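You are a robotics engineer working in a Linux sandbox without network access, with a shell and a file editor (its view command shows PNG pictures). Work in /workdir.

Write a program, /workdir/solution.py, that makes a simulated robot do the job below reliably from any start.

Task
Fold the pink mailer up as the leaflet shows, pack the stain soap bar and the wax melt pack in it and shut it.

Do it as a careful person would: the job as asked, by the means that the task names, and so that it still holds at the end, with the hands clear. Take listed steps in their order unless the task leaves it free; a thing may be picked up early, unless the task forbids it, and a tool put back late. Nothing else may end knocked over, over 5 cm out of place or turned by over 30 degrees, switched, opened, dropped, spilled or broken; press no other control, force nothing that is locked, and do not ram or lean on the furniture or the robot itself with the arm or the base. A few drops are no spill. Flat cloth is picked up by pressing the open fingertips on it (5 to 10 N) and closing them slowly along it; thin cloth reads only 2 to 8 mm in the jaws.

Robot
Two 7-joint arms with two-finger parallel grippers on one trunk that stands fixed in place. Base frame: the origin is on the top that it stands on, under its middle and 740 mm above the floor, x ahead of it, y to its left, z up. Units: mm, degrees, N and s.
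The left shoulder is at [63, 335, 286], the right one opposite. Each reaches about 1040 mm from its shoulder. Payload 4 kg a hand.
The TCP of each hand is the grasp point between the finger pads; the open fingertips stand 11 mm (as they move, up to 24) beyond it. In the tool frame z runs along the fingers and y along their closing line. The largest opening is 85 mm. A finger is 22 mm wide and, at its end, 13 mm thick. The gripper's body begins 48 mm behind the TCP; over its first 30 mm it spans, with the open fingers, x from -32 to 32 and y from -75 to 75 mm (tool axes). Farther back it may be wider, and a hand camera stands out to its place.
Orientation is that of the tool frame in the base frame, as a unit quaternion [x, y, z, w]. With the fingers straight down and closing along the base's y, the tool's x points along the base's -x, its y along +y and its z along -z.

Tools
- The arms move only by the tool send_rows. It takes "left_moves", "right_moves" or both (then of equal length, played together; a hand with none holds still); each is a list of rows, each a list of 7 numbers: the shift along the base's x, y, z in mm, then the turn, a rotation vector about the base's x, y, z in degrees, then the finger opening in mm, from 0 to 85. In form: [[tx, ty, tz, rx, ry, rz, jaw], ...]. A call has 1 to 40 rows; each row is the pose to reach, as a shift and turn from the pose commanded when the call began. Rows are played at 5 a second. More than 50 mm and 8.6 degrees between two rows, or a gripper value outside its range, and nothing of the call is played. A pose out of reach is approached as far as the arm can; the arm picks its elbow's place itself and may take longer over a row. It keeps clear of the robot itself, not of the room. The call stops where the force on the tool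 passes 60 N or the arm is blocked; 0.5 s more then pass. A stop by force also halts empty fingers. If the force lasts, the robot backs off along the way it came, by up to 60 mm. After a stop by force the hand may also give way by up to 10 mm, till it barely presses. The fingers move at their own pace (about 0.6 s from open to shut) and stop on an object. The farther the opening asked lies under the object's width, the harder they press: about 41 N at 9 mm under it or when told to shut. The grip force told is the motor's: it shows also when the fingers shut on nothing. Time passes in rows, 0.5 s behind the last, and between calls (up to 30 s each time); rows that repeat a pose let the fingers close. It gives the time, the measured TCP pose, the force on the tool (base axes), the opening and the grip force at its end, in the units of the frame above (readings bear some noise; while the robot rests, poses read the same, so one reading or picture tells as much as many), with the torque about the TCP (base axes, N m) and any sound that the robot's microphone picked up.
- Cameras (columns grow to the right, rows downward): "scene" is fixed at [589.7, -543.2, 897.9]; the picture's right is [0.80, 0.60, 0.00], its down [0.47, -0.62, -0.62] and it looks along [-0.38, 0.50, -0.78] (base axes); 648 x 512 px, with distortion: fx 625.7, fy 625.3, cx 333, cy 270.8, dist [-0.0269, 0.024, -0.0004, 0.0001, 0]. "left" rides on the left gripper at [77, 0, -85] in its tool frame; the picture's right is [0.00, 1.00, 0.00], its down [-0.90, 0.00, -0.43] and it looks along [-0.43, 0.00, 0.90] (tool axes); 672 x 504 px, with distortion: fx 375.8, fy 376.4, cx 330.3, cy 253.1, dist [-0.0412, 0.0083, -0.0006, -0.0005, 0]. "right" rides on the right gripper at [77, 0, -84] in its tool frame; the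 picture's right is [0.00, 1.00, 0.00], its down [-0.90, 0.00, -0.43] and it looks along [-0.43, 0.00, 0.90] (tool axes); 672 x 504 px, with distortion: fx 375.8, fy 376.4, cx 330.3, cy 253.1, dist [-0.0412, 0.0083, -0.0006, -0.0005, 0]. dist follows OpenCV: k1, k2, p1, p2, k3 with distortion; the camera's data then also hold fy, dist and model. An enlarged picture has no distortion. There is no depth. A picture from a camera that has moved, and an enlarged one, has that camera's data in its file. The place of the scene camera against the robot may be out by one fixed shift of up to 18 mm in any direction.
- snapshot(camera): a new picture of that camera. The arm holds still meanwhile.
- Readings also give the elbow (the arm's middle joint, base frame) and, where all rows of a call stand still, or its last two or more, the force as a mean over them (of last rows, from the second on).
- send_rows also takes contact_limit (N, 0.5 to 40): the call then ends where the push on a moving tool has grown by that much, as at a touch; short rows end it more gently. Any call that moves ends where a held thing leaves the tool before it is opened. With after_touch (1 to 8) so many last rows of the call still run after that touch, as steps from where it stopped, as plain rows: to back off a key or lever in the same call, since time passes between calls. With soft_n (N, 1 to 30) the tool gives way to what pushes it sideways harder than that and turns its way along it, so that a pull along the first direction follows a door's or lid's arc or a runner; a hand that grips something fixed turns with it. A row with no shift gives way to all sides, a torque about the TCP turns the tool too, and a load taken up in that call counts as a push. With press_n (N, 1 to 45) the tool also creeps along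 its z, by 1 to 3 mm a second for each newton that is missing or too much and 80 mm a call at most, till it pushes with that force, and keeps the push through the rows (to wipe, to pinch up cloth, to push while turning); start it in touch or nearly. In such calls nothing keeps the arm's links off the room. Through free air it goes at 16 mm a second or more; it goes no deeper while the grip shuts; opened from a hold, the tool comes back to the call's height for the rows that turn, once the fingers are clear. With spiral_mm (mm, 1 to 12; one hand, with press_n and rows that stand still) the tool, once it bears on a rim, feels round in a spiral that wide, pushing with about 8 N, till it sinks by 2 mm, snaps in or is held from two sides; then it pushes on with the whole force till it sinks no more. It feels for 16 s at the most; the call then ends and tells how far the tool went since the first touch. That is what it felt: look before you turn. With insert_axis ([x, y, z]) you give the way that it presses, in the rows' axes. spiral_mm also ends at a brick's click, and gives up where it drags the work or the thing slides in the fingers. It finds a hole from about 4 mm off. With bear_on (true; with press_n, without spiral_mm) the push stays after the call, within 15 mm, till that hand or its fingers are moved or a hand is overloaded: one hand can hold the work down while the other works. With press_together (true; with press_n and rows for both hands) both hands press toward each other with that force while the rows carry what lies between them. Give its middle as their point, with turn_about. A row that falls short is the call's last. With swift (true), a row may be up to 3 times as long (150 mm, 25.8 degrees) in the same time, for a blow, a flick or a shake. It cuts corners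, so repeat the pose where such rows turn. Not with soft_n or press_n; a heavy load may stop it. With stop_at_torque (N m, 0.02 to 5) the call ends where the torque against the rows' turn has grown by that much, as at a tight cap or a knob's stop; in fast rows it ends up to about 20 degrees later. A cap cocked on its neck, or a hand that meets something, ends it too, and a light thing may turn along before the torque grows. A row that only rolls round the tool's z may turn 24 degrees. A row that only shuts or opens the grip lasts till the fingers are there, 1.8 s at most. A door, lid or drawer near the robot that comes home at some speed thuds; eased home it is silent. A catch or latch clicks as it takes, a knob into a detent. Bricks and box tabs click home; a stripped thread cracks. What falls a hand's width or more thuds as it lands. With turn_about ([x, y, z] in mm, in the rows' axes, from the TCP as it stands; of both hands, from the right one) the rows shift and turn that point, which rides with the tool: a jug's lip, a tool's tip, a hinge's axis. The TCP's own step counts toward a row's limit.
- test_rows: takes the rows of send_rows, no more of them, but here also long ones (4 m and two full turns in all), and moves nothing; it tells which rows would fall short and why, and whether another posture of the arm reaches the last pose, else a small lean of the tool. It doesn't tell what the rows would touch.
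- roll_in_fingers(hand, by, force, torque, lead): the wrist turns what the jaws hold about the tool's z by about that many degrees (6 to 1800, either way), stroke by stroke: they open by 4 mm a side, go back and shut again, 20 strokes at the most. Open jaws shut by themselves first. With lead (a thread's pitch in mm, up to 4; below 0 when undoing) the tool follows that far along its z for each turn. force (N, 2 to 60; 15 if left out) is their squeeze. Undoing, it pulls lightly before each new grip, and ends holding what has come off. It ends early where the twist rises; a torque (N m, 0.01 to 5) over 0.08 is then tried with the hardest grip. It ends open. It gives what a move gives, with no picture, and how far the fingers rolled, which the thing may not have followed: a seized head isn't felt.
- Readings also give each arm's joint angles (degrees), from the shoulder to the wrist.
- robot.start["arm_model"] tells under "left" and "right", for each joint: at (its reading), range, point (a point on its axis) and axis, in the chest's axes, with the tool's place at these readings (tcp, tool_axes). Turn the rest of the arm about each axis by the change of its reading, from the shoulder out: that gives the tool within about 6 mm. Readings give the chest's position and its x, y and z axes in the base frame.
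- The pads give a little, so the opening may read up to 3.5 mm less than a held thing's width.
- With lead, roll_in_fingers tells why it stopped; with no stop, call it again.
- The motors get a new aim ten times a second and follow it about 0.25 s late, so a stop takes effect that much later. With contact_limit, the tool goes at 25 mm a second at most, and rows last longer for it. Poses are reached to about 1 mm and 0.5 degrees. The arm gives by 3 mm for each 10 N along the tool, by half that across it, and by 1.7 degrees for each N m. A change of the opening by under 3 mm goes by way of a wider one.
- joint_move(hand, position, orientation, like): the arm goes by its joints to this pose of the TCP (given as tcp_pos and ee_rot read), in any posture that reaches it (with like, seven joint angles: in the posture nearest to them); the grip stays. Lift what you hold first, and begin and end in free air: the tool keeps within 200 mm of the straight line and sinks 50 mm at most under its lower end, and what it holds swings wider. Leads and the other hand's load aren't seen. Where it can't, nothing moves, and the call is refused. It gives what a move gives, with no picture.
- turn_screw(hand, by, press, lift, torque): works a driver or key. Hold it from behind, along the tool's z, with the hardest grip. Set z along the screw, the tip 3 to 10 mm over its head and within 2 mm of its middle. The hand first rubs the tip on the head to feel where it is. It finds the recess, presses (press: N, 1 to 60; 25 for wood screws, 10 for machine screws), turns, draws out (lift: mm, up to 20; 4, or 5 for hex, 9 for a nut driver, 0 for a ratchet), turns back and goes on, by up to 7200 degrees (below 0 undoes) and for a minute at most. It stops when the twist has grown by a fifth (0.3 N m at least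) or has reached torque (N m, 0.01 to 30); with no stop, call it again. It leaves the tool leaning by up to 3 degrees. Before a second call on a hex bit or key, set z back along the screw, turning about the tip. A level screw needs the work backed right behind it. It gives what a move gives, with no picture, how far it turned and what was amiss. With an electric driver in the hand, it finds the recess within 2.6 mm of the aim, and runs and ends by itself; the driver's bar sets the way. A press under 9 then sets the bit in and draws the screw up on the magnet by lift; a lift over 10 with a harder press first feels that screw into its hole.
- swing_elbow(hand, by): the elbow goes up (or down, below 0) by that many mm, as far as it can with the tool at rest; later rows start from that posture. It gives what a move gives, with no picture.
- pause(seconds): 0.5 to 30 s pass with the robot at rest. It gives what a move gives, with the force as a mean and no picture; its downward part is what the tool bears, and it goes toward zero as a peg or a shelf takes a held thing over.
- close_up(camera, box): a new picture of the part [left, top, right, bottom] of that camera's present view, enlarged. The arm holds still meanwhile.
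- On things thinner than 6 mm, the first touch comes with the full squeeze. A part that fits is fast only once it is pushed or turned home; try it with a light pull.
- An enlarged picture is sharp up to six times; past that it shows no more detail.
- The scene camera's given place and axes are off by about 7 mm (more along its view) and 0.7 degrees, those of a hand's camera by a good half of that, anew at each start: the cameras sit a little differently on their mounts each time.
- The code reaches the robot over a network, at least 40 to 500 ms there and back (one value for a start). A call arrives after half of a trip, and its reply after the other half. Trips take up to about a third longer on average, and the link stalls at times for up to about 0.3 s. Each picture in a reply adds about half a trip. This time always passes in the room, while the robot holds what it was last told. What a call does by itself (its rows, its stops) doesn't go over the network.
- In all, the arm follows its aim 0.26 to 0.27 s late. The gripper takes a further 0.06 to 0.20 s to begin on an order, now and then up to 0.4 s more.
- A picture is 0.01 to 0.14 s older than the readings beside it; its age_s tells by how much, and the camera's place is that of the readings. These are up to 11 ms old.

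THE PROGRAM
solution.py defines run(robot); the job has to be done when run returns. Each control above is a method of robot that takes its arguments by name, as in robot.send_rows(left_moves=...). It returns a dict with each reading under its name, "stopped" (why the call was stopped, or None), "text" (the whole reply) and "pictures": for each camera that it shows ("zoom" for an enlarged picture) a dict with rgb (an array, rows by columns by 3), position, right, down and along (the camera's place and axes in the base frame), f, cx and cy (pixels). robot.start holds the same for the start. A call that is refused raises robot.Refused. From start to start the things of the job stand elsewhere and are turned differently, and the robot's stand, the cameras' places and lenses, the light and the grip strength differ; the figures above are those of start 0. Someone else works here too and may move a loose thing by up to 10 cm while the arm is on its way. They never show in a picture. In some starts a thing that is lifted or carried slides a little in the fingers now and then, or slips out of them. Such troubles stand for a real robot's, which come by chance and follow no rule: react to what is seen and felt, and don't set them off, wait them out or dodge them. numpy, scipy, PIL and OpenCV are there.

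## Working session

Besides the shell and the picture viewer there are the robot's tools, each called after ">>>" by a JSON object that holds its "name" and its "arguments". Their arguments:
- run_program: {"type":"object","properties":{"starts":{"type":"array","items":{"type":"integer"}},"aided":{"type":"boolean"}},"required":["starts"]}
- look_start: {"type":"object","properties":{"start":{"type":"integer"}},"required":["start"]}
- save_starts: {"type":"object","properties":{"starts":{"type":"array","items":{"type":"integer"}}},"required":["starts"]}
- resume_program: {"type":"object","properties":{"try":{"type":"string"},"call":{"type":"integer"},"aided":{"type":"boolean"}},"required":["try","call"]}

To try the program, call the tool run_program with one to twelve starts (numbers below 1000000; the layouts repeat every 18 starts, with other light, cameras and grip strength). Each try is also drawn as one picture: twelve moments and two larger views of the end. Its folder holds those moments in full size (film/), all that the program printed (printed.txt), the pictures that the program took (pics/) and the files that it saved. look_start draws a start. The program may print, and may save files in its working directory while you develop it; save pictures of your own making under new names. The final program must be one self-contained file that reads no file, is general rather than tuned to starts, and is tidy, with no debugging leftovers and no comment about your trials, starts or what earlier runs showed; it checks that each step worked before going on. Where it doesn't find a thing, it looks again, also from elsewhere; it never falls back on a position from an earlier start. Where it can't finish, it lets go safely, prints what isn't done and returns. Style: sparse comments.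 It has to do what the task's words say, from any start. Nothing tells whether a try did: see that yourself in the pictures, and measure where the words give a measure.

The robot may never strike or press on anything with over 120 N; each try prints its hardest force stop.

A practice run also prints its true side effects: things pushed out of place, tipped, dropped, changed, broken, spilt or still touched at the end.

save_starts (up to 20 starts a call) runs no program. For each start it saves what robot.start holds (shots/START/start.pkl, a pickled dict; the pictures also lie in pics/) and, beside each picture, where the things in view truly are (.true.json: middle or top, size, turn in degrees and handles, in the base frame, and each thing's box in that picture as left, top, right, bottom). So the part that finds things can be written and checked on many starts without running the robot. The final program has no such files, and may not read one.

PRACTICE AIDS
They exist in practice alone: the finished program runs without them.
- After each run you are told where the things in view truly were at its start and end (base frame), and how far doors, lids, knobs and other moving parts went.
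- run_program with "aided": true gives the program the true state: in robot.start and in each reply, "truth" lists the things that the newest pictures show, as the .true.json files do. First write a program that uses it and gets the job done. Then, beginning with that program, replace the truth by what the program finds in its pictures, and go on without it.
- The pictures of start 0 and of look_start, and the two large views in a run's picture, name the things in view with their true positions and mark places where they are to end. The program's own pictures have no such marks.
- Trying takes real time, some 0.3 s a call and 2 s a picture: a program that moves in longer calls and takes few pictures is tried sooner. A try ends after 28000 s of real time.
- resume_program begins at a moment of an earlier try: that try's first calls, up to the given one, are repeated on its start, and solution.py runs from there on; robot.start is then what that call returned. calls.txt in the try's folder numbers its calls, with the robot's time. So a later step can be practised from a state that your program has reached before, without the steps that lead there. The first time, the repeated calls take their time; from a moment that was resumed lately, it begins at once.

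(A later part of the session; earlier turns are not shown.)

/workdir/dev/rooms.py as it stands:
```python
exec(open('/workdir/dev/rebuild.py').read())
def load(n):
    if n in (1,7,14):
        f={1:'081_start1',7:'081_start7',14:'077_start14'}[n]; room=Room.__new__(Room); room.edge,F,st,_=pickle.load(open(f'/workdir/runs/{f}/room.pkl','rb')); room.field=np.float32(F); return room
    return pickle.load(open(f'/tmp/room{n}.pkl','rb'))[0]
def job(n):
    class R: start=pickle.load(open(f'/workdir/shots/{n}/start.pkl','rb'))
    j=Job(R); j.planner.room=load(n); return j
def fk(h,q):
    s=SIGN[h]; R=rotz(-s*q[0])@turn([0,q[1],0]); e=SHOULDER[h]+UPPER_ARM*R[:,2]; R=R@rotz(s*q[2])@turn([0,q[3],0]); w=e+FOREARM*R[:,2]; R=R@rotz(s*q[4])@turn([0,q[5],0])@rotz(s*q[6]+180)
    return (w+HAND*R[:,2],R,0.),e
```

```bash
cd /workdir && sed -n 236,292p src/e_job.py; cat src/a_core.py
```

```text
        best = (costs[pairs] + squeeze(between(*arms), 35).max(0)).argmin()
        return {hand: (p[k[best]], R[k[best]], 0) for hand, (p, R, _), k in zip(HANDS, grips, pairs)}

    def drag(self, goal):
        """Draws the flat mailer toward this place under two fingertips, allowing for their slipping on it."""
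        here = self.mailer.state[:3].copy()
        way = np.r_[goal[:2] - here[:2], wrap(goal[2] - here[2])]
        path = here + way * np.linspace(0, min(1 / self.traction, 150 / apart(goal, here)), 8)[:, None]
        grips = self.plan_drag(path)
        for hand, grip in grips.items():
            self.planner.travel(hand, raised(self.mailer.frame.place(grip), 10), 100, alone=hand == "left")
        paths = {hand: [reachable(hand, Frame(*place).place(raised(grip, -7))) for place in path] for hand, grip in grips.items()}
        trouble = self.arms.go({hand: poses[:1] for hand, poses in paths.items()}, step=6, rest=1) or self.planner.go(paths, step=7, rest=1)
        if trouble:
            self.shunned = joined(self.shunned, (np.array([self.arms.pose(hand)[0] for hand in HANDS]), np.full(2, -30.0)))
        require(not self.planner.go({hand: [reachable(hand, raised(self.arms.aim[hand], 105))] for hand in HANDS}), "the hands could not be lifted")
        self.mailer.state[:3] = here + (path[-1] - here) * (0.25 if trouble else 0.8 * self.traction)
        self.look()
        self.traction = np.clip(apart(self.mailer.state[:3], here) / apart(path[-1], here), 0.25, 0.7)

    def take(self, hand, heading):
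        """Pinches the front wall with this hand."""
        if self.carrier != (hand, heading):
            self.release()
            self.end_holds(90)
            pinch_wall(hand, front_pinch(heading, 22 if self.packed else 4), 100, alone=True)
            self.carrier, self.unpinched = (hand, heading), self.mailer["front"]
            self.look({"front": 90})

    def release(self):
        if self.carrier:
            hand, self.carrier = self.carrier[0], None
            hand.grip(85)
            hand.move(raised(hand.aim, 90))
            self.look({"front": self.unpinched})

    def end_holds(self, height):
        for hand in self.hands:
            if hand.hold:
                hand.lift(height)

    def bring(self, station):
        """Carries the mailer to this station by its front wall, unless it is nearly there."""
        cost = self.station_cost(station)([self.mailer.state[:3], self.stations[station]])
        if cost[0] < cost[1] + 150 and apart(self.mailer.state[:3], self.stations[station]) < (20 if self.carrier else 60):
            return
        shape = {panel: self.mailer[panel] for panel in list(self.mailer.index)[1:]}
        _, hand, heading, path = self.plan_carry(self.mailer.state[:3], self.stations[station], shape, self.loose_goods())
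        self.take(hand, heading)
        path += (self.mailer.state[:3] - path[0]) * np.linspace(1, 0, len(path))[:, None]
        poses, card = Frame(*path.T).place(hand.aim, hand.side), self.card(shape)
        swept = [arm_balls(hand.name, raised(opened(poses, 85), up)) for up in (0, 90)] + [(Frame(*columns(path)).world(card[0]), card[1])]
        self.planner.make_way(hand.other.name, joined(*map(thinned, swept)))
        trouble = self.planner.go({hand.name: unstacked(reachable(hand.name, poses))}, step=40)
        self.mailer.state[:3] = min(path, key=lambda place: norm(Frame(*place).place(front_pinch(heading)(0, 6, 0), hand.side)[0] - self.arms.pose(hand.name)[0]))
        require(not trouble and hand.pinches(), "the mailer was lost on its way")
        self.look()
"""Folds the pink mailer, packs the soap bar and the wax melts in it and shuts it."""
import re
from contextlib import suppress
from functools import cache
from itertools import product

import cv2
import numpy as np
from scipy import ndimage
from scipy.spatial import cKDTree
from scipy.spatial.transform import Rotation

HANDS = ("left", "right")
SIGN, OTHER = {"left": 1, "right": -1}, {"left": "right", "right": "left"}
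SHOULDER = {h: np.array([62.0, 332.0 * SIGN[h], 286.0]) for h in HANDS}
UPPER_ARM, FOREARM, HAND = 420.8, 314.4, 309.5
NEAREST, FARTHEST = 245, 710
UP = np.array([0.0, 0.0, 1.0])


class Failed(Exception):
    pass


def require(condition, otherwise):
    if not condition:
        raise Failed(otherwise)


# ---------------------------------------------------------------- geometry
# A pose is (position, rotation, opening). Most functions also take arrays of them.

def wrap(a):
    return (a + 180.0) % 360.0 - 180.0


def cos(a):
    return np.cos(np.radians(a))


def sin(a):
    return np.sin(np.radians(a))


def acos(x):
    return np.degrees(np.arccos(np.clip(x, -1, 1)))


def norm(v):
    return np.linalg.norm(v, axis=-1)


def vec(*parts):
    return np.stack(np.broadcast_arrays(*parts), -1).astype(float)


def bearing(v):
    v = np.asarray(v)
    return np.degrees(np.arctan2(v[..., 1], v[..., 0]))


def apply(R, v):
    return np.einsum("...ij,...j->...i", R, v)


def inverse(R):
    return np.swapaxes(R, -1, -2)


def turn(vector):
    v = np.radians(vector)
    K, half_turns = np.cross(np.eye(3), v[..., None, :]), norm(v)[..., None, None] / np.pi
    return np.eye(3) + np.sinc(half_turns) * K + np.sinc(half_turns / 2) ** 2 / 2 * K @ K


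def turn_of(matrix):
    return Rotation.from_matrix(matrix).as_rotvec(degrees=True)


def rotz(a):
    return turn(vec(0, 0, a))


def tip_depth(jaw):
    """How far the fingertips stand beyond the TCP at this opening."""
    return 11 + 0.942 * (np.sqrt(57.15 ** 2 - (jaw / 2 - 5) ** 2) - 43.13)


def orient(heading, lean=(0, 0)):
    """A hand pointing down, its camera toward heading, its wrist leaning by lean (degrees along x and y)."""
    return turn(vec(-lean[1], lean[0], 0)) @ rotz(heading) @ np.diag([1.0, -1.0, -1.0])


def heading_and_lean(R):
    up = -R[:, 2]
    lean = up[:2] * acos(up[2]) / max(norm(up[:2]), 1e-9)
    return -bearing(orient(0, lean).T @ R[:, 0]), lean


def tip(x, y, z, heading=-90, lean=(0, 0), jaw=0, shift=(0, 0)):
    """The pose that puts the middle between the fingertips, or the spot shift away from it, at this point."""
    spot = apply(turn(vec(-lean[1], lean[0], 0)), vec(*shift, -tip_depth(jaw)))
    p, R = np.broadcast_arrays((vec(x, y, z) - spot)[..., None], orient(heading, lean))
    return p[..., 0], R, jaw


def raised(pose, by):
    return pose[0] + vec(0, 0, by), pose[1], pose[2]


def opened(pose, jaw):
    return pose[0], pose[1], jaw


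def swung(pose, point, vector):
    R = turn(vector)
    return point + apply(R, pose[0] - point), R @ pose[1], pose[2]


def stacked(poses):
    return tuple(np.array(part, float) for part in zip(*poses))


def unstacked(poses):
    return list(zip(poses[0], poses[1], np.broadcast_to(poses[2], len(poses[0]))))


def columns(points):
    """The coordinates of many points one by one, each with a further axis to spread along."""
    return np.moveaxis(np.asarray(points, float), -1, 0)[..., None]


def grid(*ranges):
    return np.array(list(product(*ranges)), float)


def search(cost, starts, spread, rounds=12, count=60, tries=1):
    """A point where cost, which takes many points at once, is low, and its cost. It sets out from the best of the starts."""
    def descend(best, least):
        for scale in np.geomspace(1, 0.08, rounds):
            steps = scale * np.asarray(spread) * chance.normal(size=(count, len(best))) * (chance.random((count, len(best))) < share)
            steps = np.cumsum(steps[np.argsort(cost(best + steps))[:4]], 0)
            costs = cost(best + steps)
            if costs.min() < least:
                best, least = best + steps[costs.argmin()], costs.min()
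        return best, least

    chance, starts = np.random.default_rng(0), np.atleast_2d(starts).astype(float)
    share = max(0.3, 2 / max(np.count_nonzero(spread), 1))
    firsts = np.concatenate([cost(starts[k:k + 200]) for k in range(0, len(starts), 200)])
    return min((descend(starts[k], firsts[k]) for k in firsts.argsort()[:tries]), key=lambda found: found[1])


class Frame:
    """A place on the table. For the mailer u runs along its floor and v toward its lid."""

    def __init__(self, x, y, yaw):
        self.origin, self.yaw, self.axes = vec(x, y, 0), yaw, rotz(yaw)

    def world(self, points):
        return apply(self.axes, points) + self.origin

    def local(self, points):
        return apply(inverse(self.axes), points - self.origin)

    def place(self, pose, side=1):
        """A pose given in this frame, in the base frame; side -1 mirrors it from +u to -u."""
        return self.world(pose[0] * [side, 1, 1]), self.axes * [side, 1, 1] @ pose[1] * [1, side, 1], pose[2]

    def seen_from(self, pose, side=1):
        return self.local(pose[0]) * [side, 1, 1], inverse(self.axes * [side, 1, 1]) @ pose[1] * [1, side, 1], pose[2]


# ---------------------------------------------------------------- the robot's body
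# Bodies are covered with balls: (centres, radii).

def wrist(hand, pose):
    return pose[0] - HAND * pose[1][..., 2] - SHOULDER[hand]


def posture(hand, pose):
    """The joint angles of this pose with the elbow straight up."""
    def corner(a, b, c):
        return acos((a * a + b * b - c * c) / (2 * a * b))

    w, s = wrist(hand, pose), SIGN[hand]
    q2, q4 = acos(w[..., 2] / norm(w)) - corner(UPPER_ARM, norm(w), FOREARM), 180 - corner(UPPER_ARM, FOREARM, norm(w))
    M = inverse(rotz(bearing(w)) @ turn(vec(0, q2 + q4, 0))) @ pose[1]
    way = np.where(M[..., 0, 2] > -np.abs(M[..., 1, 2]), 1, -1)
    q5, q6 = bearing(way[..., None] * M[..., 2]), way * acos(M[..., 2, 2])
    q7 = bearing(-apply(inverse(rotz(q5) @ turn(vec(0, q6, 0))), M[..., 0]))
    return vec(-s * bearing(w), q2, 0, q4, s * q5, q6, s * q7)


def pose_at(hand, q, jaw):
    p, R = SHOULDER[hand], np.eye(3)
    for length, roll, bend in ((UPPER_ARM, -q[..., 0], q[..., 1]), (FOREARM, q[..., 2], q[..., 3]), (HAND, q[..., 4], q[..., 5])):
        R = R @ rotz(SIGN[hand] * roll) @ turn(vec(0, bend, 0))
        p = p + length * R[..., 2]
    return p, R @ rotz(180 + SIGN[hand] * q[..., 6]), jaw


def drifted(hand, q, poses):
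    """The joint angles along these poses. The robot turns its joints as little as it can, which lets the elbow drift aside."""
    joints = []
    for p, R, _ in poses:
        for _ in range(2):
            places, axes, _ = pose_at(hand, q + np.eye(8, 7, -1) / 10, 0)
            errors = np.c_[p - places, turn_of(R @ inverse(axes))]
            q = q + np.clip(np.linalg.lstsq(10 * (errors[0] - errors[1:]).T, errors[0], 1e-4)[0], -20, 20)
        joints.append(q)
    return np.array(joints)


def rod(a, b, radius, count):
    a, b = np.asarray(a, float)[..., None, :], np.asarray(b, float)[..., None, :]
    return a + (b - a) * np.linspace(0, 1, count)[:, None], np.full(count, float(radius))


def joined(*bodies):
    return np.concatenate([body[0] for body in bodies], -2), np.concatenate([body[1] for body in bodies])


def hand_balls(pose):
    p, R, jaw = pose
    depth = tip_depth(jaw)
    balls = [(0, s * y, z, r) for s in (1, -1)
             for y, z, r in ((jaw / 2 + 6, depth - 10, 13), (jaw / 2 + 12, depth - 38, 20), (jaw / 6 + 42, -60, 26))]
    balls += [(0, 0, -85, 48), (-45, 0, -96, 28), (77, 0, -87, 28), (63, 25, -137, 28), (63, -25, -137, 28)]
    balls += [(0, 0, z, 48) for z in (-140, -195, -250, -310)]
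    centres = np.stack(np.broadcast_arrays(*[vec(*ball[:3]) for ball in balls]), -2)
    return p[..., None, :] + centres @ inverse(R), np.array([ball[3] for ball in balls], float)


def elbow_at(hand, q):
    way, bend = -SIGN[hand] * q[..., 0], q[..., 1]
    return SHOULDER[hand] + UPPER_ARM * vec(sin(bend) * cos(way), sin(bend) * sin(way), cos(bend))


def arm_balls(hand, pose, elbow=None):
    """The hand and its arm, the shoulder last."""
    elbow = elbow_at(hand, posture(hand, pose)) if elbow is None else elbow
    return joined(hand_balls(pose), rod(SHOULDER[hand] + wrist(hand, pose), elbow, 48, 6), rod(elbow, SHOULDER[hand], 50, 8))


STAND = joined(rod((-8, -12, 70), (-180, 5, 800), 22, 26), rod((0, 0, 10), (0, 0, 40), 55, 2), rod((35, -15, 90), (-85, -15, 90), 32, 5),
               *[rod(SHOULDER[h] * [1, 1, low], SHOULDER[h], radius, 8) for h in HANDS for low, radius in ((0, 50), (0.8, 62))])


def gap(a, b):
    """The least distance between each of the bodies a and the body b."""
    points, least = np.float32(a[0]).reshape(-1, 3), np.full(a[0].shape[:-1], 1e3)
    for radius in np.unique(b[1]):
        distance = cKDTree(b[0][b[1] == radius]).query(points, distance_upper_bound=radius + 120)[0]
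        least = np.minimum(least, distance.reshape(least.shape) - radius)
    return (least - a[1]).min(-1)


def between(a, b):
    """The least distance between the bodies a and b, pair by pair."""
    return (norm(a[0][..., None, :] - b[0][..., None, :, :]) - a[1][:, None] - b[1]).min((-1, -2))


def thinned(body, spacing=18):
    """One body made of all the balls of many, without those that nearly coincide."""
    centres, radii = body[0].reshape(-1, 3), np.broadcast_to(body[1], body[0].shape[:-1]).ravel()
    keep = np.unique(np.c_[centres / np.maximum(spacing, radii * 0.6)[:, None], radii].round(), axis=0, return_index=True)[1]
    return centres[keep], radii[keep]


def leaning(pose, way, distance):
    """The pose, leaning by up to five degrees about its fingertips so that the wrist goes this far this way."""
    along = pose[1][..., 2]
    axis = np.cross(way / norm(way)[..., None], along) + 1e-9
    angle = np.clip(np.degrees(distance / (HAND + 20) / norm(axis)), -5, 5)
    return swung(pose, pose[0] + along * tip_depth(np.asarray(pose[2]))[..., None], axis * (angle / norm(axis))[..., None])


def reachable(hand, pose):
    w = wrist(hand, pose)
    return leaning(pose, w, np.clip(norm(w), NEAREST, FARTHEST) - norm(w))


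def leeway(hand, pose):
    """Roughly how many mm this pose lies within what the arm can reach."""
    d, q = norm(wrist(hand, pose)), np.abs(posture(hand, pose))
    d = np.minimum(d - NEAREST, FARTHEST - d)
    return np.minimum.reduce([13 + d / 2, 13 + 3 * d, 2 * (160 - q[..., 0]), 2 * (172 - q[..., 6]), 3 * (116 - q[..., 5])])


# ---------------------------------------------------------------- moving

class Arms:
    """Moves of the two hands through poses in the base frame."""

    def __init__(self, robot):
        self.robot, self.state = robot, robot.start
        self.aim = {h: opened(self.pose(h), float(round(self.pose(h)[2]))) for h in HANDS}
        self.heard, self.barred = "", {}

    def call(self, name, **args):
        reply = getattr(self.robot, name)(**args)
        if "left_tcp_pos" in reply:
            self.state = reply
        self.heard += " ".join(re.findall(r"heard:.*", reply["text"]))
        return reply

    def pose(self, hand):
        R = Rotation.from_quat(self.state[hand + "_ee_rot"]).as_matrix()
        return np.array(self.state[hand + "_tcp_pos"], float), R, float(np.clip(self.state[hand + "_grip_width"], 0, 85))

    def force(self, hand):
        return np.array(self.state.get(hand + "_mean force", self.state[hand + "_wrist_force"]), float)

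    def rows(self, paths, step, rest=0):
        rows = {}
        for hand, poses in paths.items():
            rows[hand], (p0, R0, _) = [], self.aim[hand]
            for p1, R1, jaw in poses:
                twist = turn_of(R1 @ R0.T)
                n = int(np.ceil(max(norm(p1 - p0) / step, norm(twist) / 8.4, 1) - 1e-6))
                rows[hand] += [(p0 + (p1 - p0) * k / n, turn(twist * k / n) @ R0, jaw) for k in range(1, n + 1)]
                p0, R0 = p1, R1
        count = max(map(len, rows.values())) + rest
        return {h: r + r[-1:] * (count - len(r)) for h, r in rows.items()}

    def relative(self, hand, rows):
        p0, R0, _ = self.aim[hand]
        return [[*map(float, p - p0), *map(float, turn_of(R @ R0.T)), float(jaw)] for p, R, jaw in rows]

    def go(self, paths, step=25.0, rest=0, carrying=False, **options):
        """Plays the paths (hand: poses); gives why they were cut short, or None. Rows left where an arm met the robot are kept as barred."""
        rows, restarts, self.barred = self.rows(paths, step, rest), 0, {}
        while any(rows.values()):
            reply = self.call("send_rows", **{h + "_moves": self.relative(h, r[:40]) for h, r in rows.items()}, **options)
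            short = [float(x) for pair in re.findall(r"short by ([\d.]+) mm and ([\d.]+) deg", reply["text"]) for x in pair]
            met = re.search(r"row (\d+): the arm would meet", reply["text"])
            trouble = reply["stopped"] or ("out of reach" if met or max(short, default=0) > 5 else None)
            for h, r in rows.items():
                astray = norm(self.force(h)) < 3 and norm(self.pose(h)[0] - r[:40][-1][0]) > 7
                unsure = trouble or astray or "press_n" in options or h + " hand out of reach" in reply["text"]
                self.aim[h] = opened(self.pose(h), r[:40][-1][2]) if unsure else r[:40][-1]
            if reply["stopped"]:
                self.aim = {h: opened(self.pose(h), self.aim[h][2]) for h in HANDS}
            row = re.search(r"stopped in row (\d+)", reply["text"])
            if not trouble:
                rows = self.rows({h: r[40:] for h, r in rows.items()}, step + 1)
            elif row and "left the tool" in reply["text"] and not carrying and restarts < 6:
                # Card that springs away from a finger is reported as a lost hold.
                rows, restarts = self.rows({h: r[int(row[1]) - 1:] for h, r in rows.items()}, step + 1), restarts + 1
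            else:
                if met and not reply["stopped"]:
                    self.barred = {h: r[int(met[1]) - 1:] for h, r in rows.items()}
                return trouble
        return None

    def body(self, hand):
        return arm_balls(hand, self.pose(hand), np.array(self.state[hand + "_elbow"], float))

    def joints(self, hand):
        return np.array(self.state[hand + "_joint angles"], float)

    def take_posture(self, hand, joints):
        p, R, _ = self.aim[hand]
        with suppress(self.robot.Refused):
            reply = self.call("joint_move", hand=hand, position=p.tolist(), orientation=Rotation.from_matrix(R).as_quat().tolist(), like=joints.tolist())
            require(not reply["stopped"], f"the {hand} arm was stopped")
```

```bash
cd /workdir && ls runs | tail -22; cat dry2.sh; cat sm.sh; cat dev/lib.py; ls /tmp/rooms
```

```text
088_start35
088_start37
088_start43
088_start6
089_start36
089_start38
089_start41
089_start42
089_start47
089_start50
089_start53
089_start55
089_start61
090_start45
090_start60
090_start71
090_start73
090_start78
090_start79
090_start89
090_start91
090_start97
#!/bin/bash
# dry2.sh RUN_startN ... : dry runs in the rooms of real runs
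cd /workdir; export OMP_NUM_THREADS=1 OPENBLAS_NUM_THREADS=1
echo "$@" | tr ' ' '\n' | xargs -P2 -I{} sh -c 'r={}; python3 dev/fake.py $(( ${r##*start} % 18 )) /workdir/runs/$r/room.pkl > /tmp/fake_$r.txt 2>&1'
for n in "$@"; do sed -e "s/[]'[]//g" -e 's/travel, travel/travel/' -e 's/\.0,/,/g' /tmp/fake_$n.txt | cut -c1-230 | head -${N:-12}; done
#!/bin/bash
# sm.sh RUN : troubles of each start
cd /workdir; for D in $(ls -d runs/$1_* | sort -V); do echo "--- $D"; awk '/^######/{step=$2" "$3" "$NF; next} /LETGO|FAILED|CRASH|DONE|PLAN|stopped|thud|False spare|short by/ || (/ == / && ($5 ~ /q0\.[0-6]/)) {if(step){print "["step"]"; step=""}; print}' $D/log.txt | sed -e "s/[]'[]//g" -e 's/\.0,/,/g' | cut -c1-${W:-170} | head -${N:-14}; done
exec(open('/workdir/dev/rooms.py').read())
def desc(p):
    h,l=heading_and_lean(p[1]); t=p[0]+p[1][:,2]*tip_depth(p[2]); return f"{t.round().astype(int).tolist()}h{h:.0f}l{l.round().astype(int).tolist()}".replace(' ','')
def show(j,st,steps):
    P=j.planner
    for step in steps:
        lead=j.leader(step,st); print('  ',step,j.roles([st],step).ravel().round())
        for leading,poses,hold in STAGES[step]:
            a=lead if leading else lead.other; hb=arm_balls(a.other.name,Frame(*st).place(hold,a.other.side))
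            for hand,p in [(a,p) for p in poses]+[(a.other,hold)]:
                w=reachable(hand.name,Frame(*st).place(p,hand.side)); b=arm_balls(hand.name,w); room=P.room.clearance((b[0][:-3],b[1][:-3])); lw=leeway(hand.name,w)
                g=between((b[0][8:-2:2],b[1][8:-2:2]),(hb[0][8:-2:2],hb[1][8:-2:2])) if hand is a else 99
                if min(room,lw,g)<10: q=posture(hand.name,w); print('     ',hand.name[0],desc(p),f'room {room:.0f} lee {lw:.0f} gap {g:.0f} d{norm(wrist(hand.name,w)):.0f} q7 {q[6]:.0f}')
def runjob(run):
    j=job(0) if False else None
    class R: start=pickle.load(open('/workdir/shots/9/start.pkl','rb'))
    j=Job(R); room=Room.__new__(Room); room.edge,F,st,_=pickle.load(open(f'/workdir/runs/{run}/room.pkl','rb')); room.field=np.minimum(np.float32(F),stand_field()); j.planner.room=room
    return j
def drawmap(j,places=(),shape=TRAY,s=0.55):
    r=j.planner.room; ys=np.arange(800,-800,-1/s); xs=np.arange(900,-300,-1/s); X,Y=np.meshgrid(xs,ys,indexing='ij')
    im=np.full(X.shape+(3,),60,np.uint8); im[r.support(vec(X,Y,0))>0]=(200,180,140)
    for z,c in ((50,(150,150,255)),(150,(90,90,230)),(250,(30,30,160))):
        im[r.clearance((vec(X,Y,z)[...,None,:],np.zeros(1)))<0]=c
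    px=lambda p:(int((800-p[1])*s),int((900-p[0])*s))
    for g in range(-800,900,200): cv2.line(im,px((g,-800)),px((g,800)),(120,120,120)); cv2.line(im,px((-300,g)),px((900,g)),(120,120,120))
    for pl in places:
        for p in Frame(*pl).world(j.card(shape)[0]): cv2.circle(im,px(p),1,(255,0,120),-1)
    return im
def newjob(run):
    j=runjob(run); j.planner.room=Room(*pickle.load(open(f'/tmp/rooms/{run}.clouds','rb'))); return j
087_start22.clouds
087_start22.pkl
087_start29.clouds
087_start29.pkl
087_start48.clouds
087_start48.pkl
088_start17.clouds
088_start17.pkl
088_start19.clouds
088_start19.pkl
088_start21.clouds
088_start21.pkl
088_start24.clouds
088_start24.pkl
088_start25.clouds
088_start25.pkl
088_start35.clouds
088_start35.pkl
088_start37.clouds
088_start37.pkl
088_start43.clouds
088_start43.pkl
088_start6.clouds
088_start6.pkl
089_start36.clouds
089_start38.clouds
089_start41.clouds
089_start42.clouds
089_start47.clouds
089_start50.clouds
089_start53.clouds
089_start55.clouds
089_start61.clouds
090_start45.clouds
090_start60.clouds
090_start71.clouds
090_start73.clouds
090_start78.clouds
090_start79.clouds
090_start89.clouds
090_start91.clouds
090_start97.clouds
```

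```bash
cd /workdir && cp -r src src_ctx17 && grep -nE "^PLAN|LETGO|FAILED|leant|60 N" runs/090_start{45,89,91}/log.txt | cut -c1-260; grep -n "" runs/090_start45/log.txt | awk -F: '$2 ~ /^ *(39[0-9]|40[0-3]) /' | cut -c1-260 | head -30; head -5 runs/090_start45/log.txt | cut -c1-250
```

```text
runs/090_start45/log.txt:49:PLAN cpu 36 81 {'walls': ([300.0, 0.0, 90.0], 0), 'ears': ([300.0, 0.0, 90.0], 0), 'sides': ([300.0, 0.0, 90.0], 0), 'bend': ([284.0, 17.0, 91.0], 12), 'shut': ([284.0, 17.0, 91.0], 7), 'tilt': ([374.0, 109.0, 99.0], 6)}
runs/090_start45/log.txt:357:LETGO 397 the left hand did not get to its place (out of reach) ['pack', 'travel', 'travel', 'require']
runs/090_start45/log.txt:401:LETGO 433 the left hand did not get to its place (out of reach) ['pack', 'travel', 'travel', 'require']
runs/090_start45/log.txt:470:LETGO 495 the wax melt pack is not in the mailer ['pack', 'require']
runs/090_start89/log.txt:50:PLAN cpu 36 149 {'walls': ([306.0, 206.0, 79.0], 0), 'ears': ([283.0, 226.0, 72.0], 2), 'sides': ([288.0, 210.0, 79.0], 64), 'bend': ([244.0, -4.0, 94.0], 1), 'shut': ([286.0, 16.0, 91.0], 1), 'tilt': ([313.0, 343.0, 163.0], 41)}
runs/090_start89/log.txt:160:    ['stopped in row 6 (right hand): the force on the tool passed its limit at 60 N (the readings are from after the stop); the commanded pose is now the measured one']
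runs/090_start89/log.txt:161:LETGO 169 the left hand was stopped (stopped in row 6 (right hand): the force on the tool passed its limit at  ['raise_front', 'lift_edge', 'move', 'require']
runs/090_start91/log.txt:43:PLAN cpu 40 102 {'walls': ([306.0, 205.0, 79.0], 0), 'ears': ([282.0, 229.0, 72.0], 1), 'sides': ([289.0, 209.0, 79.0], 64), 'bend': ([277.0, 90.0, 90.0], 26), 'shut': ([277.0, 90.0, 90.0], 63), 'tilt': ([264.0, 231.0, 164.0], 36)}
runs/090_start91/log.txt:98:LETGO 121 there was no free way for the left hand ['raise_back', 'tilt_floor', 'bear', 'travel', 'travel', 'require']
runs/090_start91/log.txt:111:LETGO 137 there was no free way for the left hand ['raise_back', 'tilt_floor', 'bear', 'travel', 'travel', 'require']
runs/090_start91/log.txt:124:LETGO 153 there was no free way for the left hand ['raise_back', 'tilt_floor', 'bear', 'travel', 'travel', 'require']
runs/090_start91/log.txt:130:FAILED there was no free way for the left hand
runs/090_start91/log.txt:131:LETGO 160 there was no free way for the left hand ['fold', 'fold', 'fold', 'logged', 'raise_back', 'tilt_floor', 'bear', 'travel', 'travel', 'require']
#2 t6 l tip[244,-83,325] e[-1.4,-0.8,0.7] F[0.2,0.6,0.6] w85.2 q[-44,28,-95,96,28,86,127] 
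#5 t7 r tip[12,-227,259] e[1.8,-0.8,0.5] F[-0.6,0.7,0.0] w85.4 q[18,29,-30,79,14,76,132] 
   elbow l t16 [17, 3, -3, 98, 0, 79, 161]   moved 1.0
#9 t21 l tip[391,-298,319] e[0.3,-0.9,-0.2] F[-0.9,0.4,-0.3] w0.0 q[14,37,27,50,-16,96,31] 
#11 t23 l tip[341,-289,319] e[-0.2,-0.6,-0.7] F[0.1,-0.5,0.6] w0.0 q[20,34,27,56,-14,94,26] 
```

```bash
cd /workdir && sed -n 335,475p runs/090_start45/log.txt | cut -c1-210 | sed -e 's/\.0,/,/g' | grep -v "^   elbow" | head -120
```

```text
#384 t654 l tip[-195,239,70] e[3.1,-0.9,-1.5] F[-0.1,-0.2,-0.3] w78.4 q[95,42,-4,92,24,42,97] 
  == #385 purple [69,-220,329] q0.98 s0.5 err[0.1,-0.4] 0.5 tilt0 
#386 t655 l tip[-198,237,55] e[2.6,-2.5,-1.2] F[-0.2,-0.2,-0.8] w78.4 q[95,43,-3,93,25,40,96] 
#387 t658 l tip[-199,239,16] e[0.7,-1,0.2] F[-0.2,0.4,0.2] w78.4 q[96,47,-2,93,26,36,94] 
#388 t660 l tip[-201,237,9] e[0.5,-1.1,0.3] F[-0.2,-0,0.2] w50.0 q[96,47,-2,93,26,36,94] 
#389 t660 l tip[-200,237,45] e[1.2,-1.1,0.6] F[0.2,-0,-1.3] w50.0 q[94,44,-4,92,26,40,96] 
   route l True spare 0 0 50 rows 29 top 274 cpu 0.2
#390 t662 r tip[-282,-102,195] e[1.1,0.7,0.2] F[-0.2,0.7,-0.4] w0.0 q[12,12,7,110,-2,58,-2] 
#391 t664 l tip[-201,237,243] e[-112.2,300.1,-11.4] F[0.1,-0.4,-0.9] w50.0 q[91,30,-9,76,20,69,106] 
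    ['left hand out of reach, approached as far as the arm can: row 5 (row 5: the arm would meet the other arm; short by 10.0 mm and 0.0 degrees)']
#392 t665 l tip[-201,235,255] e[-119.2,296.6,1.1] F[-0.2,0.4,-0.5] w50.0 q[91,27,-9,80,20,64,105] 
    ['left hand out of reach, approached as far as the arm can: row 2 (row 2: the arm would meet the other arm; short by 19.0 mm and 7.0 degrees)']
#393 t666 l tip[-201,235,255] e[-120.7,296.5,1.0] F[0.2,0.3,-0.5] w50.0 q[91,27,-9,80,20,64,105] 
    ['left hand out of reach, approached as far as the arm can: row 1 (row 1: the arm would meet the other arm; short by 21.0 mm and 8.0 degrees)']
   route l True spare 7 7 16 rows 29 top 275 cpu 0.3
#394 t667 r tip[-288,-113,213] e[1.1,0.6,0.1] F[-0.4,0.8,0.4] w0.0 q[11,12,8,107,-2,62,-1] 
#395 t668 l tip[-201,235,255] e[-146.2,282.9,120.9] F[1,-0.5,-0.2] w50.0 q[91,27,-9,80,20,64,105] 
    ['left hand out of reach, approached as far as the arm can: row 2 (row 2: the arm would meet the other arm; short by 24.0 mm and 8.0 degrees)']
#396 t669 l tip[-201,235,255] e[-153.4,274.6,128.3] F[-0.6,-0.4,-0.8] w50.0 q[91,27,-9,80,20,64,105] 
    ['left hand out of reach, approached as far as the arm can: row 1 (row 1: the arm would meet the other arm; short by 11.0 mm and 4.0 degrees)']
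#397 t670 l tip[-201,235,255] e[-165.4,253.9,143.1] F[0.3,-0.3,-1.1] w50.0 q[91,27,-9,80,20,64,105] 
    ['left hand out of reach, approached as far as the arm can: row 1 (row 1: the arm would meet the other arm; short by 12.0 mm and 7.0 degrees)']
LETGO 397 the left hand did not get to its place (out of reach) ['pack', 'travel', 'travel', 'require']
#398 t671 l tip[-201,235,254] e[0.1,-0,253.5] F[1.4,-0.3,-1.2] w50.0 q[91,27,-9,81,20,64,105] 
    ['left hand out of reach, approached as far as the arm can: row 1 (row 1: the arm would meet the other arm; short by 3.0 mm and 0.0 degrees)']
   SOUND 399 heard: thud
#399 t672 l tip[-200,236,258] e[0.1,-0,0.0] F[-0,-0,-0.0] w70.1 q[91,27,-9,81,20,64,105] 
#400 t674 l tip[-193,244,297] e[-1.1,0,0.8] F[0.7,0.2,-0.2] w70.1 q[93,25,-8,77,18,70,106] 
#401 t675 r tip[-287,-113,213] e[0.5,0.5,-0.1] F[-0.2,0.2,0.1] w0.0 q[11,12,8,107,-2,62,-1] 
#402 t676 r tip[-288,-113,253] e[-0.2,0.4,-0.2] F[-0.6,-0.2,-0.2] w0.0 q[11,10,8,102,-1,69,-2] 
  == #405 pink [303,-16,92] q0.97 s0.6 err[-1,0.4] 0.6 tilt0 
   route l True spare -1 -1 44 rows 33 top 313 cpu 0.2
#406 t680 r tip[-452,-155,249] e[0.8,-1.9,1.5] F[-0.1,-0.7,0.1] w0.0 q[-8,18,14,91,-4,71,24] 
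#407 t684 l tip[-172,225,263] e[-0.5,-1.4,-1.0] F[-0.3,-1,-0.2] w0.0 q[105,28,23,75,-5,75,-28] 
#408 t685 l tip[-171,236,262] e[0.1,-1.1,-1.0] F[0.1,-0.1,-0.5] w0.0 q[107,29,24,74,-6,76,-36] 
#410 t690 l tip[-177,207,238] e[-1,-1.7,-1.3] F[-0.2,0.4,-0.4] w0.0 q[95,32,17,72,-9,78,-120] 
  == #413 purple [68,-222,329] q0.79 s0.6 err[-1.4,-2.8] 0.8 tilt0 
###### pack wax melt pack 413
#414 t698 l tip[-125,221,115] e[-0.2,0.5,-0.4] F[-0.1,-0.7,0.2] w78.9 q[78,35,-25,99,32,52,35] 
#416 t702 l tip[-200,241,72] e[0.9,0.3,0.3] F[-0.7,0.2,-0.3] w78.9 q[89,43,-13,91,33,46,90] 
  == #417 purple [71,-220,329] q0.83 s0.5 err[0.4,-0.0] 0.7 tilt0 
#418 t703 l tip[-199,238,57] e[0.7,0.3,0.7] F[0.1,0.1,0.5] w78.9 q[89,44,-12,92,34,44,89] 
#419 t705 l tip[-201,238,16] e[-0.6,0.6,-0.5] F[0.5,-0.4,0.0] w78.9 q[90,48,-11,93,36,39,86] 
#420 t707 l tip[-202,236,9] e[-0.5,0.6,-0.3] F[0.1,0.1,0.2] w50.1 q[90,48,-11,93,36,39,86] 
#421 t708 l tip[-201,237,43] e[0.4,1.1,-1.0] F[0.6,0.2,-0.7] w50.1 q[89,45,-13,92,34,43,88] 
#422 t710 r tip[-453,-157,273] e[0.4,-2.9,1.2] F[0.2,0.3,0.6] w0.0 q[-8,18,14,88,-4,75,24] 
#423 t712 l tip[-201,235,252] e[-168.8,243.3,146.8] F[-0.3,-0.1,-0.5] w50.1 q[86,31,-20,75,26,72,101] 
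    ['left hand out of reach, approached as far as the arm can: row 6 (row 6: the arm would meet the other arm; short by 22.0 mm and 7.0 degrees)']
#425 t714 l tip[-201,235,251] e[-170.5,242.7,146.4] F[-0.1,-0.8,-0.4] w50.1 q[86,31,-20,75,26,72,101] 
    ['left hand out of reach, approached as far as the arm can: row 1 (row 1: the arm would meet the other arm; short by 13.0 mm and 4.0 degrees)']
#427 t715 l tip[-199,231,251] e[-169.7,237.9,146.9] F[-0.2,-0.2,-0.6] w50.1 q[84,29,-20,79,26,68,100] 
    ['left hand out of reach, approached as far as the arm can: row 1 (row 1: the arm would meet the other arm; short by 8.0 mm and 5.0 degrees)']
   route l True spare 9 9 24 rows 29 top 271 cpu 0.3
#428 t717 r tip[-452,-155,297] e[1.6,-1.8,1.5] F[-0.6,0.4,-0.2] w0.0 q[-8,16,14,85,-4,80,24] 
#429 t718 l tip[-200,231,251] e[-166.5,238.9,146.4] F[0.3,0.5,-0.2] w50.1 q[84,29,-20,79,26,68,100] 
    ['left hand out of reach, approached as far as the arm can: row 2 (row 2: the arm would meet the other arm; short by 25.0 mm and 8.0 degrees)']
#431 t720 l tip[-200,231,251] e[-168.2,238.5,146.5] F[-0.3,0,-0.5] w50.1 q[84,29,-20,79,26,68,100] 
    ['left hand out of reach, approached as far as the arm can: row 1 (row 1: the arm would meet the other arm; short by 13.0 mm and 5.0 degrees)']
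#433 t722 l tip[-200,230,251] e[-169.9,236.8,146.7] F[0.2,0.9,-1.2] w50.1 q[84,28,-20,80,25,66,100] 
    ['left hand out of reach, approached as far as the arm can: row 1 (row 1: the arm would meet the other arm; short by 12.0 mm and 7.0 degrees)']
LETGO 433 the left hand did not get to its place (out of reach) ['pack', 'travel', 'travel', 'require']
#435 t733 l tip[-201,230,10] e[-0.6,-0.6,9.7] F[0.8,-0.8,-0.1] w50.1 q[91,46,-8,97,37,33,82] 
    ["stopped in row 11 (left hand): the force on the tool changed by as much as was asked; the commanded pose now lies on the row's line, as far along as the tool got"]
#436 t734 l tip[-200,230,14] e[0,0.1,0.1] F[0.2,0.2,0.1] w70.1 q[92,46,-7,97,37,32,82] 
#437 t737 l tip[-192,240,106] e[0,1.2,1.7] F[0.2,-0.4,0.0] w70.1 q[89,37,-14,95,33,44,87] 
#438 t738 r tip[-452,-155,297] e[0,0,0.0] F[0.3,0.3,-0.2] w0.0 q[-8,16,14,85,-4,80,24] 
#439 t739 r tip[-453,-155,337] e[-0.9,-0.2,0.0] F[0.7,0.8,0.3] w0.0 q[-8,16,14,78,-4,87,24] 
  == #442 pink [301,-15,92] q0.97 s1.4 err[-0.3,2.8] 1.3 tilt0 
#443 t742 r tip[-453,-155,359] e[0,0.6,-1.3] F[-0.5,0.2,0.0] w0.0 q[-8,16,14,74,-4,91,24] 
#444 t744 l tip[-191,230,239] e[-17.5,13.2,-1.5] F[0.3,-0.4,-0.7] w0.0 q[85,27,-17,83,24,64,94] 
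    ['left hand out of reach, approached as far as the arm can: row 5 (row 5: the arm would meet the other arm; short by 4.0 mm and 3.0 degrees)']
#445 t750 l tip[-171,221,240] e[0.6,0.6,-0.4] F[0.8,1.2,-0.6] w0.0 q[104,28,24,80,-9,70,-82] 
#447 t754 l tip[-175,207,239] e[0.5,0,-0.5] F[-0.4,0.3,0.2] w0.0 q[91,28,9,77,-5,71,-124] 
  == #450 purple [75,-221,151] q0.88 s0.6 err[-1,-2.4] 1.5 tilt0 
###### pack wax melt pack 450
#451 t760 l tip[-110,224,144] e[-0.3,0.5,-0.9] F[1.1,0.2,0.0] w78.7 q[76,31,-25,99,25,54,-1] 
#453 t765 l tip[-201,234,71] e[-0.6,-0.1,-0.6] F[-0.2,0.3,-0.4] w78.7 q[84,45,-20,90,38,49,84] 
  == #454 purple [77,-219,151] q0.83 s0.5 err[0.5,-0.2] 0.9 tilt0 
#455 t766 l tip[-199,231,56] e[0.5,-0.5,-0.2] F[0.4,-0.2,0.2] w78.7 q[84,46,-20,91,40,47,83] 
#456 t769 l tip[-199,231,17] e[0.2,-0.3,0.5] F[0.6,-0.5,-0.1] w78.7 q[86,49,-17,92,42,42,80] 
#457 t770 l tip[-200,230,10] e[0.2,-0.2,0.6] F[0.1,0,0.0] w50.0 q[86,49,-17,92,42,42,80] 
#458 t772 l tip[-200,229,45] e[0.8,-0.5,0.7] F[0.4,-0.2,-0.4] w50.0 q[84,46,-20,91,40,46,82] 
   route l True spare 7 7 58 rows 29 top 272 cpu 0.2
#459 t773 r tip[-454,-154,384] e[0.2,1,-0.9] F[0.3,0.2,0.5] w0.0 q[-8,16,14,70,-4,95,24] 
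#460 t774 l tip[-201,229,126] e[-0.4,-0.5,-1.0] F[-0.8,-0.4,-1.5] w50.0 q[82,40,-24,87,36,57,89] 
#462 t777 l tip[-201,229,213] e[-157.1,243.6,-39.6] F[0.4,-1.4,-0.9] w50.0 q[87,32,-15,79,24,66,100] 
    ['left hand out of reach, approached as far as the arm can: row 3 (row 3: the arm would meet the other arm; short by 38.0 mm and 0.0 degrees)']
#463 t778 l tip[-201,229,215] e[-158.7,243.2,-36.8] F[-0.5,0.3,-0.7] w50.0 q[87,32,-15,79,24,66,100] 
    ['left hand out of reach, approached as far as the arm can: row 1 (row 1: the arm would meet the other arm; short by 38.0 mm and 4.0 degrees)']
#464 t779 l tip[-198,219,253] e[-154.7,233.3,0.7] F[-0.8,-0.7,-0.9] w50.0 q[85,24,-15,86,25,59,97] 
    ['left hand out of reach, approached as far as the arm can: row 2 (row 2: the arm would meet the other arm; short by 11.0 mm and 4.0 degrees)']
   route l True spare 22 18 24 rows 29 top 272 cpu 0.2
#465 t780 r tip[-453,-154,410] e[0.5,0.9,0.3] F[0.1,-0.3,0.7] w0.0 q[-9,16,15,64,-4,100,24] 
#466 t782 l tip[-198,219,253] e[-164.1,225.2,147.4] F[-0.1,0,-1.5] w50.0 q[86,24,-15,86,25,58,97] 
    ['left hand out of reach, approached as far as the arm can: row 2 (row 2: the arm would meet the other arm; short by 23.0 mm and 8.0 degrees)']
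#467 t782 l tip[-198,219,253] e[-165.8,225,147.5] F[-0.1,-0.2,0.2] w50.0 q[86,24,-15,86,25,58,97] 
    ['left hand out of reach, approached as far as the arm can: row 1 (row 1: the arm would meet the other arm; short by 11.0 mm and 4.0 degrees)']
#468 t789 l tip[-31,3,104] e[0.2,-0.6,-1.0] F[0.2,0.5,-1.4] w50.0 q[52,31,14,108,-38,49,-16] 
  == #471 pink [302,-15,91] q0.65 s0.5 err[-0.6,1.0] 0.3 tilt0 
  == #471 pink [302,-17,91] q0.64 s0.7 err[-1.9,0.9] 0.3 tilt0 F=90/90 B=87/87 rfe=89 rbe=98 ro=86 rt=104/94 ri=86/85 lfe=90/90 lbe=89 lo=92/90 lt=96/94 li=89/86
  == #471 pink [302,-16,91] q0.63 s0.5 err[-0.8,1.0] 0.3 tilt0 
  == #474 pink [302,-16,91] q0.63 s0.5 err[-0.9,1.0] 0.4 tilt0 
  == #474 pink [302,-17,91] q0.65 s0.7 err[-2,1.0] 0.3 tilt0 F=90/90 B=87/87 rfe=90 rbe=96 ro=86 rt=104/94 ri=88/85 lfe=92/90 lbe=89 lo=93/90 lt=93/94 li=89/86
  == #474 pink [302,-16,91] q0.65 s0.5 err[-0.7,1.0] 0.4 tilt0 
  == #477 pink [302,-16,91] q0.62 s0.5 err[-0.8,1.0] 0.3 tilt0 
  == #477 pink [302,-17,91] q0.65 s0.7 err[-1.9,1.0] 0.3 tilt0 F=90/90 B=87/87 rfe=89 rbe=99 ro=88 rt=104/94 ri=87/85 lfe=87/90 lbe=88 lo=93/90 lt=94/94 li=89/86
  == #477 pink [302,-16,91] q0.63 s0.5 err[-0.9,1.0] 0.3 tilt0 
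  == #480 pink [302,-16,91] q0.62 s0.6 err[-0.8,1.0] 0.3 tilt0 
  == #480 pink [302,-17,91] q0.63 s0.8 err[-1.7,1.0] 0.3 tilt0 F=90/90 B=87/87 rfe=88 rbe=98 ro=88 rt=104/94 ri=87/85 lfe=89/90 lbe=88 lo=92/90 lt=93/94 li=87/86
  == #480 pink [302,-16,91] q0.62 s0.6 err[-0.8,1.0] 0.3 tilt0 
#481 t797 l tip[-32,2,105] e[0.6,-0.9,0.3] F[0,0,-0.4] w50.0 q[57,35,17,99,-30,58,-26] 
#482 t798 l tip[-33,3,40] e[-0.5,0.5,-0.2] F[-0.1,0.3,-0.6] w50.0 q[55,41,14,102,-33,49,-21] 
#483 t800 l tip[-33,2,15] e[-0.4,-0.4,1.1] F[0.3,1.4,4.3] w50.0 q[55,44,14,102,-35,46,-18] 
#484 t802 l tip[-29,2,16] e[-0.3,-0.4,1.1] F[0.1,-0,0.0] w57.1 q[55,44,14,102,-35,46,-18] 
#485 t804 l tip[-29,3,115] e[0.1,0.6,-0.2] F[0.3,0.4,-0.2] w57.1 q[57,34,17,98,-29,59,-26] 
  == #488 pink [302,-20,91] q0.69 s0.4 err[-1.9,0.8] -0.0 tilt0 
  == #488 pink [302,-20,91] q0.68 s0.7 err[-1.4,0.9] 0.1 tilt0 F=90/90 B=87/87 rfe=90 rbe=98 ro=88 rt=104/94 ri=85/85 lfe=88/90 lbe=89 lo=92/90 lt=93/94 li=89/86
  == #488 pink [302,-20,91] q0.69 s0.4 err[-1.8,0.9] -0.0 tilt0 
  == #491 pink [302,-20,91] q0.69 s0.4 err[-1.8,0.8] -0.1 tilt0 
  == #491 pink [302,-20,91] q0.69 s0.7 err[-1.3,0.9] 0.1 tilt0 F=90/90 B=87/87 rfe=90 rbe=97 ro=88 rt=104/94 ri=83/85 lfe=89/90 lbe=83 lo=92/90 lt=94/94 li=86/86
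```

```bash
cd /workdir && sed -n 464,490p runs/090_start45/log.txt | cut -c1-150 | sed -e 's/\.0,/,/g'; grep -nE "== .*(purple|green)|^###### (clear|pack)" runs/090_start45/log.txt | cut -c1-110 | head -14; sed -n 140,166p runs/090_start89/log.txt | cut -c1-170; ls runs/090_start45 | head -20
```

```text
  == #491 pink [302,-20,91] q0.68 s0.4 err[-1.8,0.8] -0.1 tilt0 
#492 t813 l tip[-17,51,280] e[0.2,-0.7,-0.3] F[1.1,-0.6,-0.4] w0.1 q[54,16,-11,89,3,76,97] 
  == #495 pink [303,-19,91] q0.67 s0.4 err[-1.3,0.1] 0.3 tilt0 
  == #495 pink [303,-19,91] q0.67 s0.5 err[-0.7,0.1] 0.2 tilt0 F=89/90 B=87/87 rfe=73 rbe=97 ro=112/90 rt=106/94 ri=89/85 lfe=90 lbe=86 lo=89/90 lt=94
  == #495 pink [303,-19,91] q0.67 s0.5 err[-1.3,0.1] 0.2 tilt0 
  == #495 purple [300,-48,181] q0.28 s1.7 err[1.9,-1.9] -0.7 tilt0 
LETGO 495 the wax melt pack is not in the mailer ['pack', 'require']
#496 t816 l tip[-16,51,280] e[0.1,0.1,0.0] F[0.1,-0.3,-0.6] w0.1 q[54,16,-11,89,3,76,97] 
#497 t818 l tip[-17,51,318] e[-0.4,0.5,-1.3] F[0.5,0.5,0.9] w0.1 q[53,15,-12,83,3,83,98] 
#498 t819 r tip[-449,-154,409] e[0.8,0.7,-0.1] F[-0,-0.2,0.2] w0.0 q[-9,16,15,64,-4,100,24] 
#499 t820 r tip[-450,-154,449] e[-0.3,0.6,0.0] F[0.8,-0.8,0.4] w0.0 q[-10,18,15,55,-4,108,24] 
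  == #502 pink [303,-19,91] q0.96 s0.4 err[-0.7,0.2] 0.2 tilt0 
#503 t825 l tip[-66,-10,241] e[0.1,-0.4,0.8] F[0.4,-0.2,0.1] w0.1 q[64,26,9,81,-5,74,14] 
  == #506 purple [302,-48,183] q0.63 s0.6 err[0.1,-2.1] 1.0 tilt0 
###### pack wax melt pack 506
###### place_tray ['bend'] 506
  == #509 pink [303,-18,91] q0.97 s0.5 err[0.4,0.5] 0.3 tilt0 
###### bend_wing ['right'] 509
#510 t829 l tip[-40,-2,272] e[-0.2,-0.1,1.6] F[-0.4,-0.2,-0.1] w0.1 q[64,21,9,82,-4,77,15] 
#511 t832 r tip[-190,-27,178] e[-0.4,-1.5,-1.7] F[0.1,0.1,-0.2] w0.0 q[14,13,1,115,-11,61,-5] 
#512 t835 l tip[96,-34,83] e[0.5,0.9,2.6] F[-0.1,0,1.1] w0.1 q[37,42,19,98,-32,72,-2] 
   elbow l t836 [28, 41, 6, 98, -25, 69, -10]  swing moved 0.2
#514 t837 l tip[96,-34,71] e[0.2,0.6,9.1] F[1,1.9,15.4] w0.1 q[28,42,6,98,-26,67,-9] 
#515 t838 l tip[95,-34,71] e[-0.2,0.4,8.9] F[1.3,3.6,23.2] w0.1 q[28,42,6,98,-26,68,-8] 
#516 t840 l tip[96,-34,71] e[-0.3,-2.4,0.0] F[0.2,-1,24.2] w0.1 q[28,42,6,99,-26,67,-8] 
  == #519 pink [303,-19,92] q0.88 s0.5 err[-0.3,-0.1] 0.5 tilt0 
#520 t844 r tip[-122,51,180] e[1.4,0.1,0.7] F[0,0.3,-0.1] w49.6 q[27,1,2,131,-21,48,-100] 
47:  == #72 green [177,353,343] q1.00 s0.4 err[-0.6,-0.7] 0.4 tilt0 
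48:  == #72 purple [69,-218,328] q0.99 s0.4 err[-1.2,1.5] 0.5 tilt0 
50:###### clear stain soap bar 72
51:###### clear wax melt pack 72
298:###### pack stain soap bar 351
303:  == #355 green [178,355,344] q0.98 s0.5 err[-0.6,0.9] 0.8 tilt0 
317:  == #371 green [298,17,180] q0.77 s0.9 err[-1.9,1.8] -0.3 tilt0 
318:###### pack wax melt pack 371
336:  == #385 purple [69,-220,329] q0.98 s0.5 err[0.1,-0.4] 0.5 tilt0 
372:  == #413 purple [68,-222,329] q0.79 s0.6 err[-1.4,-2.8] 0.8 tilt0 
373:###### pack wax melt pack 413
377:  == #417 purple [71,-220,329] q0.83 s0.5 err[0.4,-0.0] 0.7 tilt0 
415:  == #450 purple [75,-221,151] q0.88 s0.6 err[-1.0,-2.4] 1.5 tilt0 
416:###### pack wax melt pack 450
#148 t367 l tip[2,-9,3] e[1.7,0.8,6.6] F[-0.5,4.4,13.3] w0.0 q[95,43,17,105,-20,35,-78] 
#148 t367 r tip[60,235,3] e[-0.6,5.0,6.7] F[-1.2,4.8,9.7] w0.1 q[53,41,-8,107,10,31,124] 
#149 t368 l tip[0,-8,102] e[-0.1,0.5,0.8] F[-0.1,-0.6,0.5] w0.0 q[99,32,22,101,-16,50,-81] 
#149 t368 r tip[60,231,102] e[-1.0,-0.5,0.6] F[0.3,0.4,0.4] w0.1 q[50,31,-12,103,8,47,125] 
  == #152 pink [113,-115,327] q0.98 s0.4 err[-0.6,0.6] -0.3 tilt0 
#153 t373 l tip[-98,-75,159] e[-1.1,0.3,-0.2] F[-0.6,-0.6,0.1] w0.0 q[114,28,22,95,-12,59,-99] 
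#154 t377 r tip[-1,25,63] e[-0.2,-0.3,0.2] F[-0.1,-0.4,0.6] w0.1 q[71,23,12,133,-22,37,29] 
   route l True spare 27 4 4 rows 19 top 184 cpu 0.4
#155 t382 l tip[-46,-159,146] e[-1.2,0.2,66.2] F[0.2,0.1,0.5] w0.0 q[92,41,-10,74,7,66,21] 
    ['left hand out of reach, approached as far as the arm can: row 19 (row 19: the arm would meet the other arm; short by 32.0 mm and 0.0 degrees)']
#156 t383 l tip[-43,-160,80] e[1.7,-0.6,-0.1] F[-0.4,0.4,0.2] w0.0 q[95,44,-8,80,11,56,17] 
  == #159 pink [112,-115,327] q0.98 s0.4 err[-1.4,-0.9] -0.1 tilt0 
#160 t386 r tip[0,24,15] e[1.2,-0.2,0.0] F[-0.8,-0.4,-0.6] w0.1 q[66,31,6,135,-28,26,35] 
#161 t387 r tip[0,25,4] e[1.1,0.4,9.7] F[4.8,-2.0,26.3] w0.1 q[65,33,5,136,-30,24,37] 
#162 t388 r tip[0,25,4] e[1.1,0.4,9.6] F[4.7,-2.5,34.4] w0.1 q[65,33,4,136,-30,23,38] 
#163 t390 r tip[0,25,4] e[-3.2,7.2,-0.2] F[-5.3,7.5,33.0] w0.1 q[63,33,3,137,-31,21,39] 
  == #166 pink [112,-115,327] q0.97 s0.4 err[-1.7,-0.7] -0.1 tilt0 
#167 t392 l tip[-45,-142,13] e[0.4,-0.9,-0.5] F[0.1,-0.4,0.5] w0.0 q[91,49,-10,85,10,47,19] 
#168 t394 l tip[-45,-133,0] e[0.2,-5.9,2.9] F[0.0,-4.6,4.8] w0.0 q[90,49,-10,88,11,43,19] 
#169 t396 l tip[-41,-138,6] e[0.5,-18.5,-11.1] F[1.0,-0.6,1.0] w0.0 q[90,48,-10,90,11,41,19] 
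    ['stopped in row 6 (right hand): the force on the tool passed its limit at 60 N (the readings are from after the stop); the commanded pose is now the measured one']
LETGO 169 the left hand was stopped (stopped in row 6 (right hand): the force on the tool passed its limit at  ['raise_front', 'lift_edge', 'move', 'require']
#170 t397 l tip[-42,-138,6] e[-0.1,-0.3,0.5] F[-0.5,0.1,0.1] w0.0 q[90,48,-10,90,11,41,19] 
#171 t399 l tip[-43,-137,97] e[-1.2,-0.4,0.9] F[0.9,-0.1,0.0] w0.0 q[88,40,-12,86,10,53,20] 
#172 t400 r tip[-1,19,4] e[0.0,0.0,-0.1] F[0.2,-0.6,3.8] w0.1 q[63,33,3,137,-31,21,39] 
#173 t402 r tip[5,26,96] e[0.3,0.1,-1.0] F[-0.6,-0.5,-0.7] w0.1 q[69,17,12,131,-18,42,26] 
  == #176 pink [115,-112,325] q0.99 s0.4 err[-1.3,-1.3] 0.2 tilt0 F=1/0
bad_471.pkl
bad_474.pkl
bad_477.pkl
bad_480.pkl
bad_488.pkl
bad_491.pkl
bad_495.pkl
bad_506.pkl
calls.txt
film
film.png
fit_072_green.jpg
fit_072_pink.jpg
fit_072_purple.jpg
fit_079_pink.jpg
fit_086_pink.jpg
fit_098_pink.jpg
fit_106_pink.jpg
fit_111_pink.jpg
fit_129_pink.jpg
```

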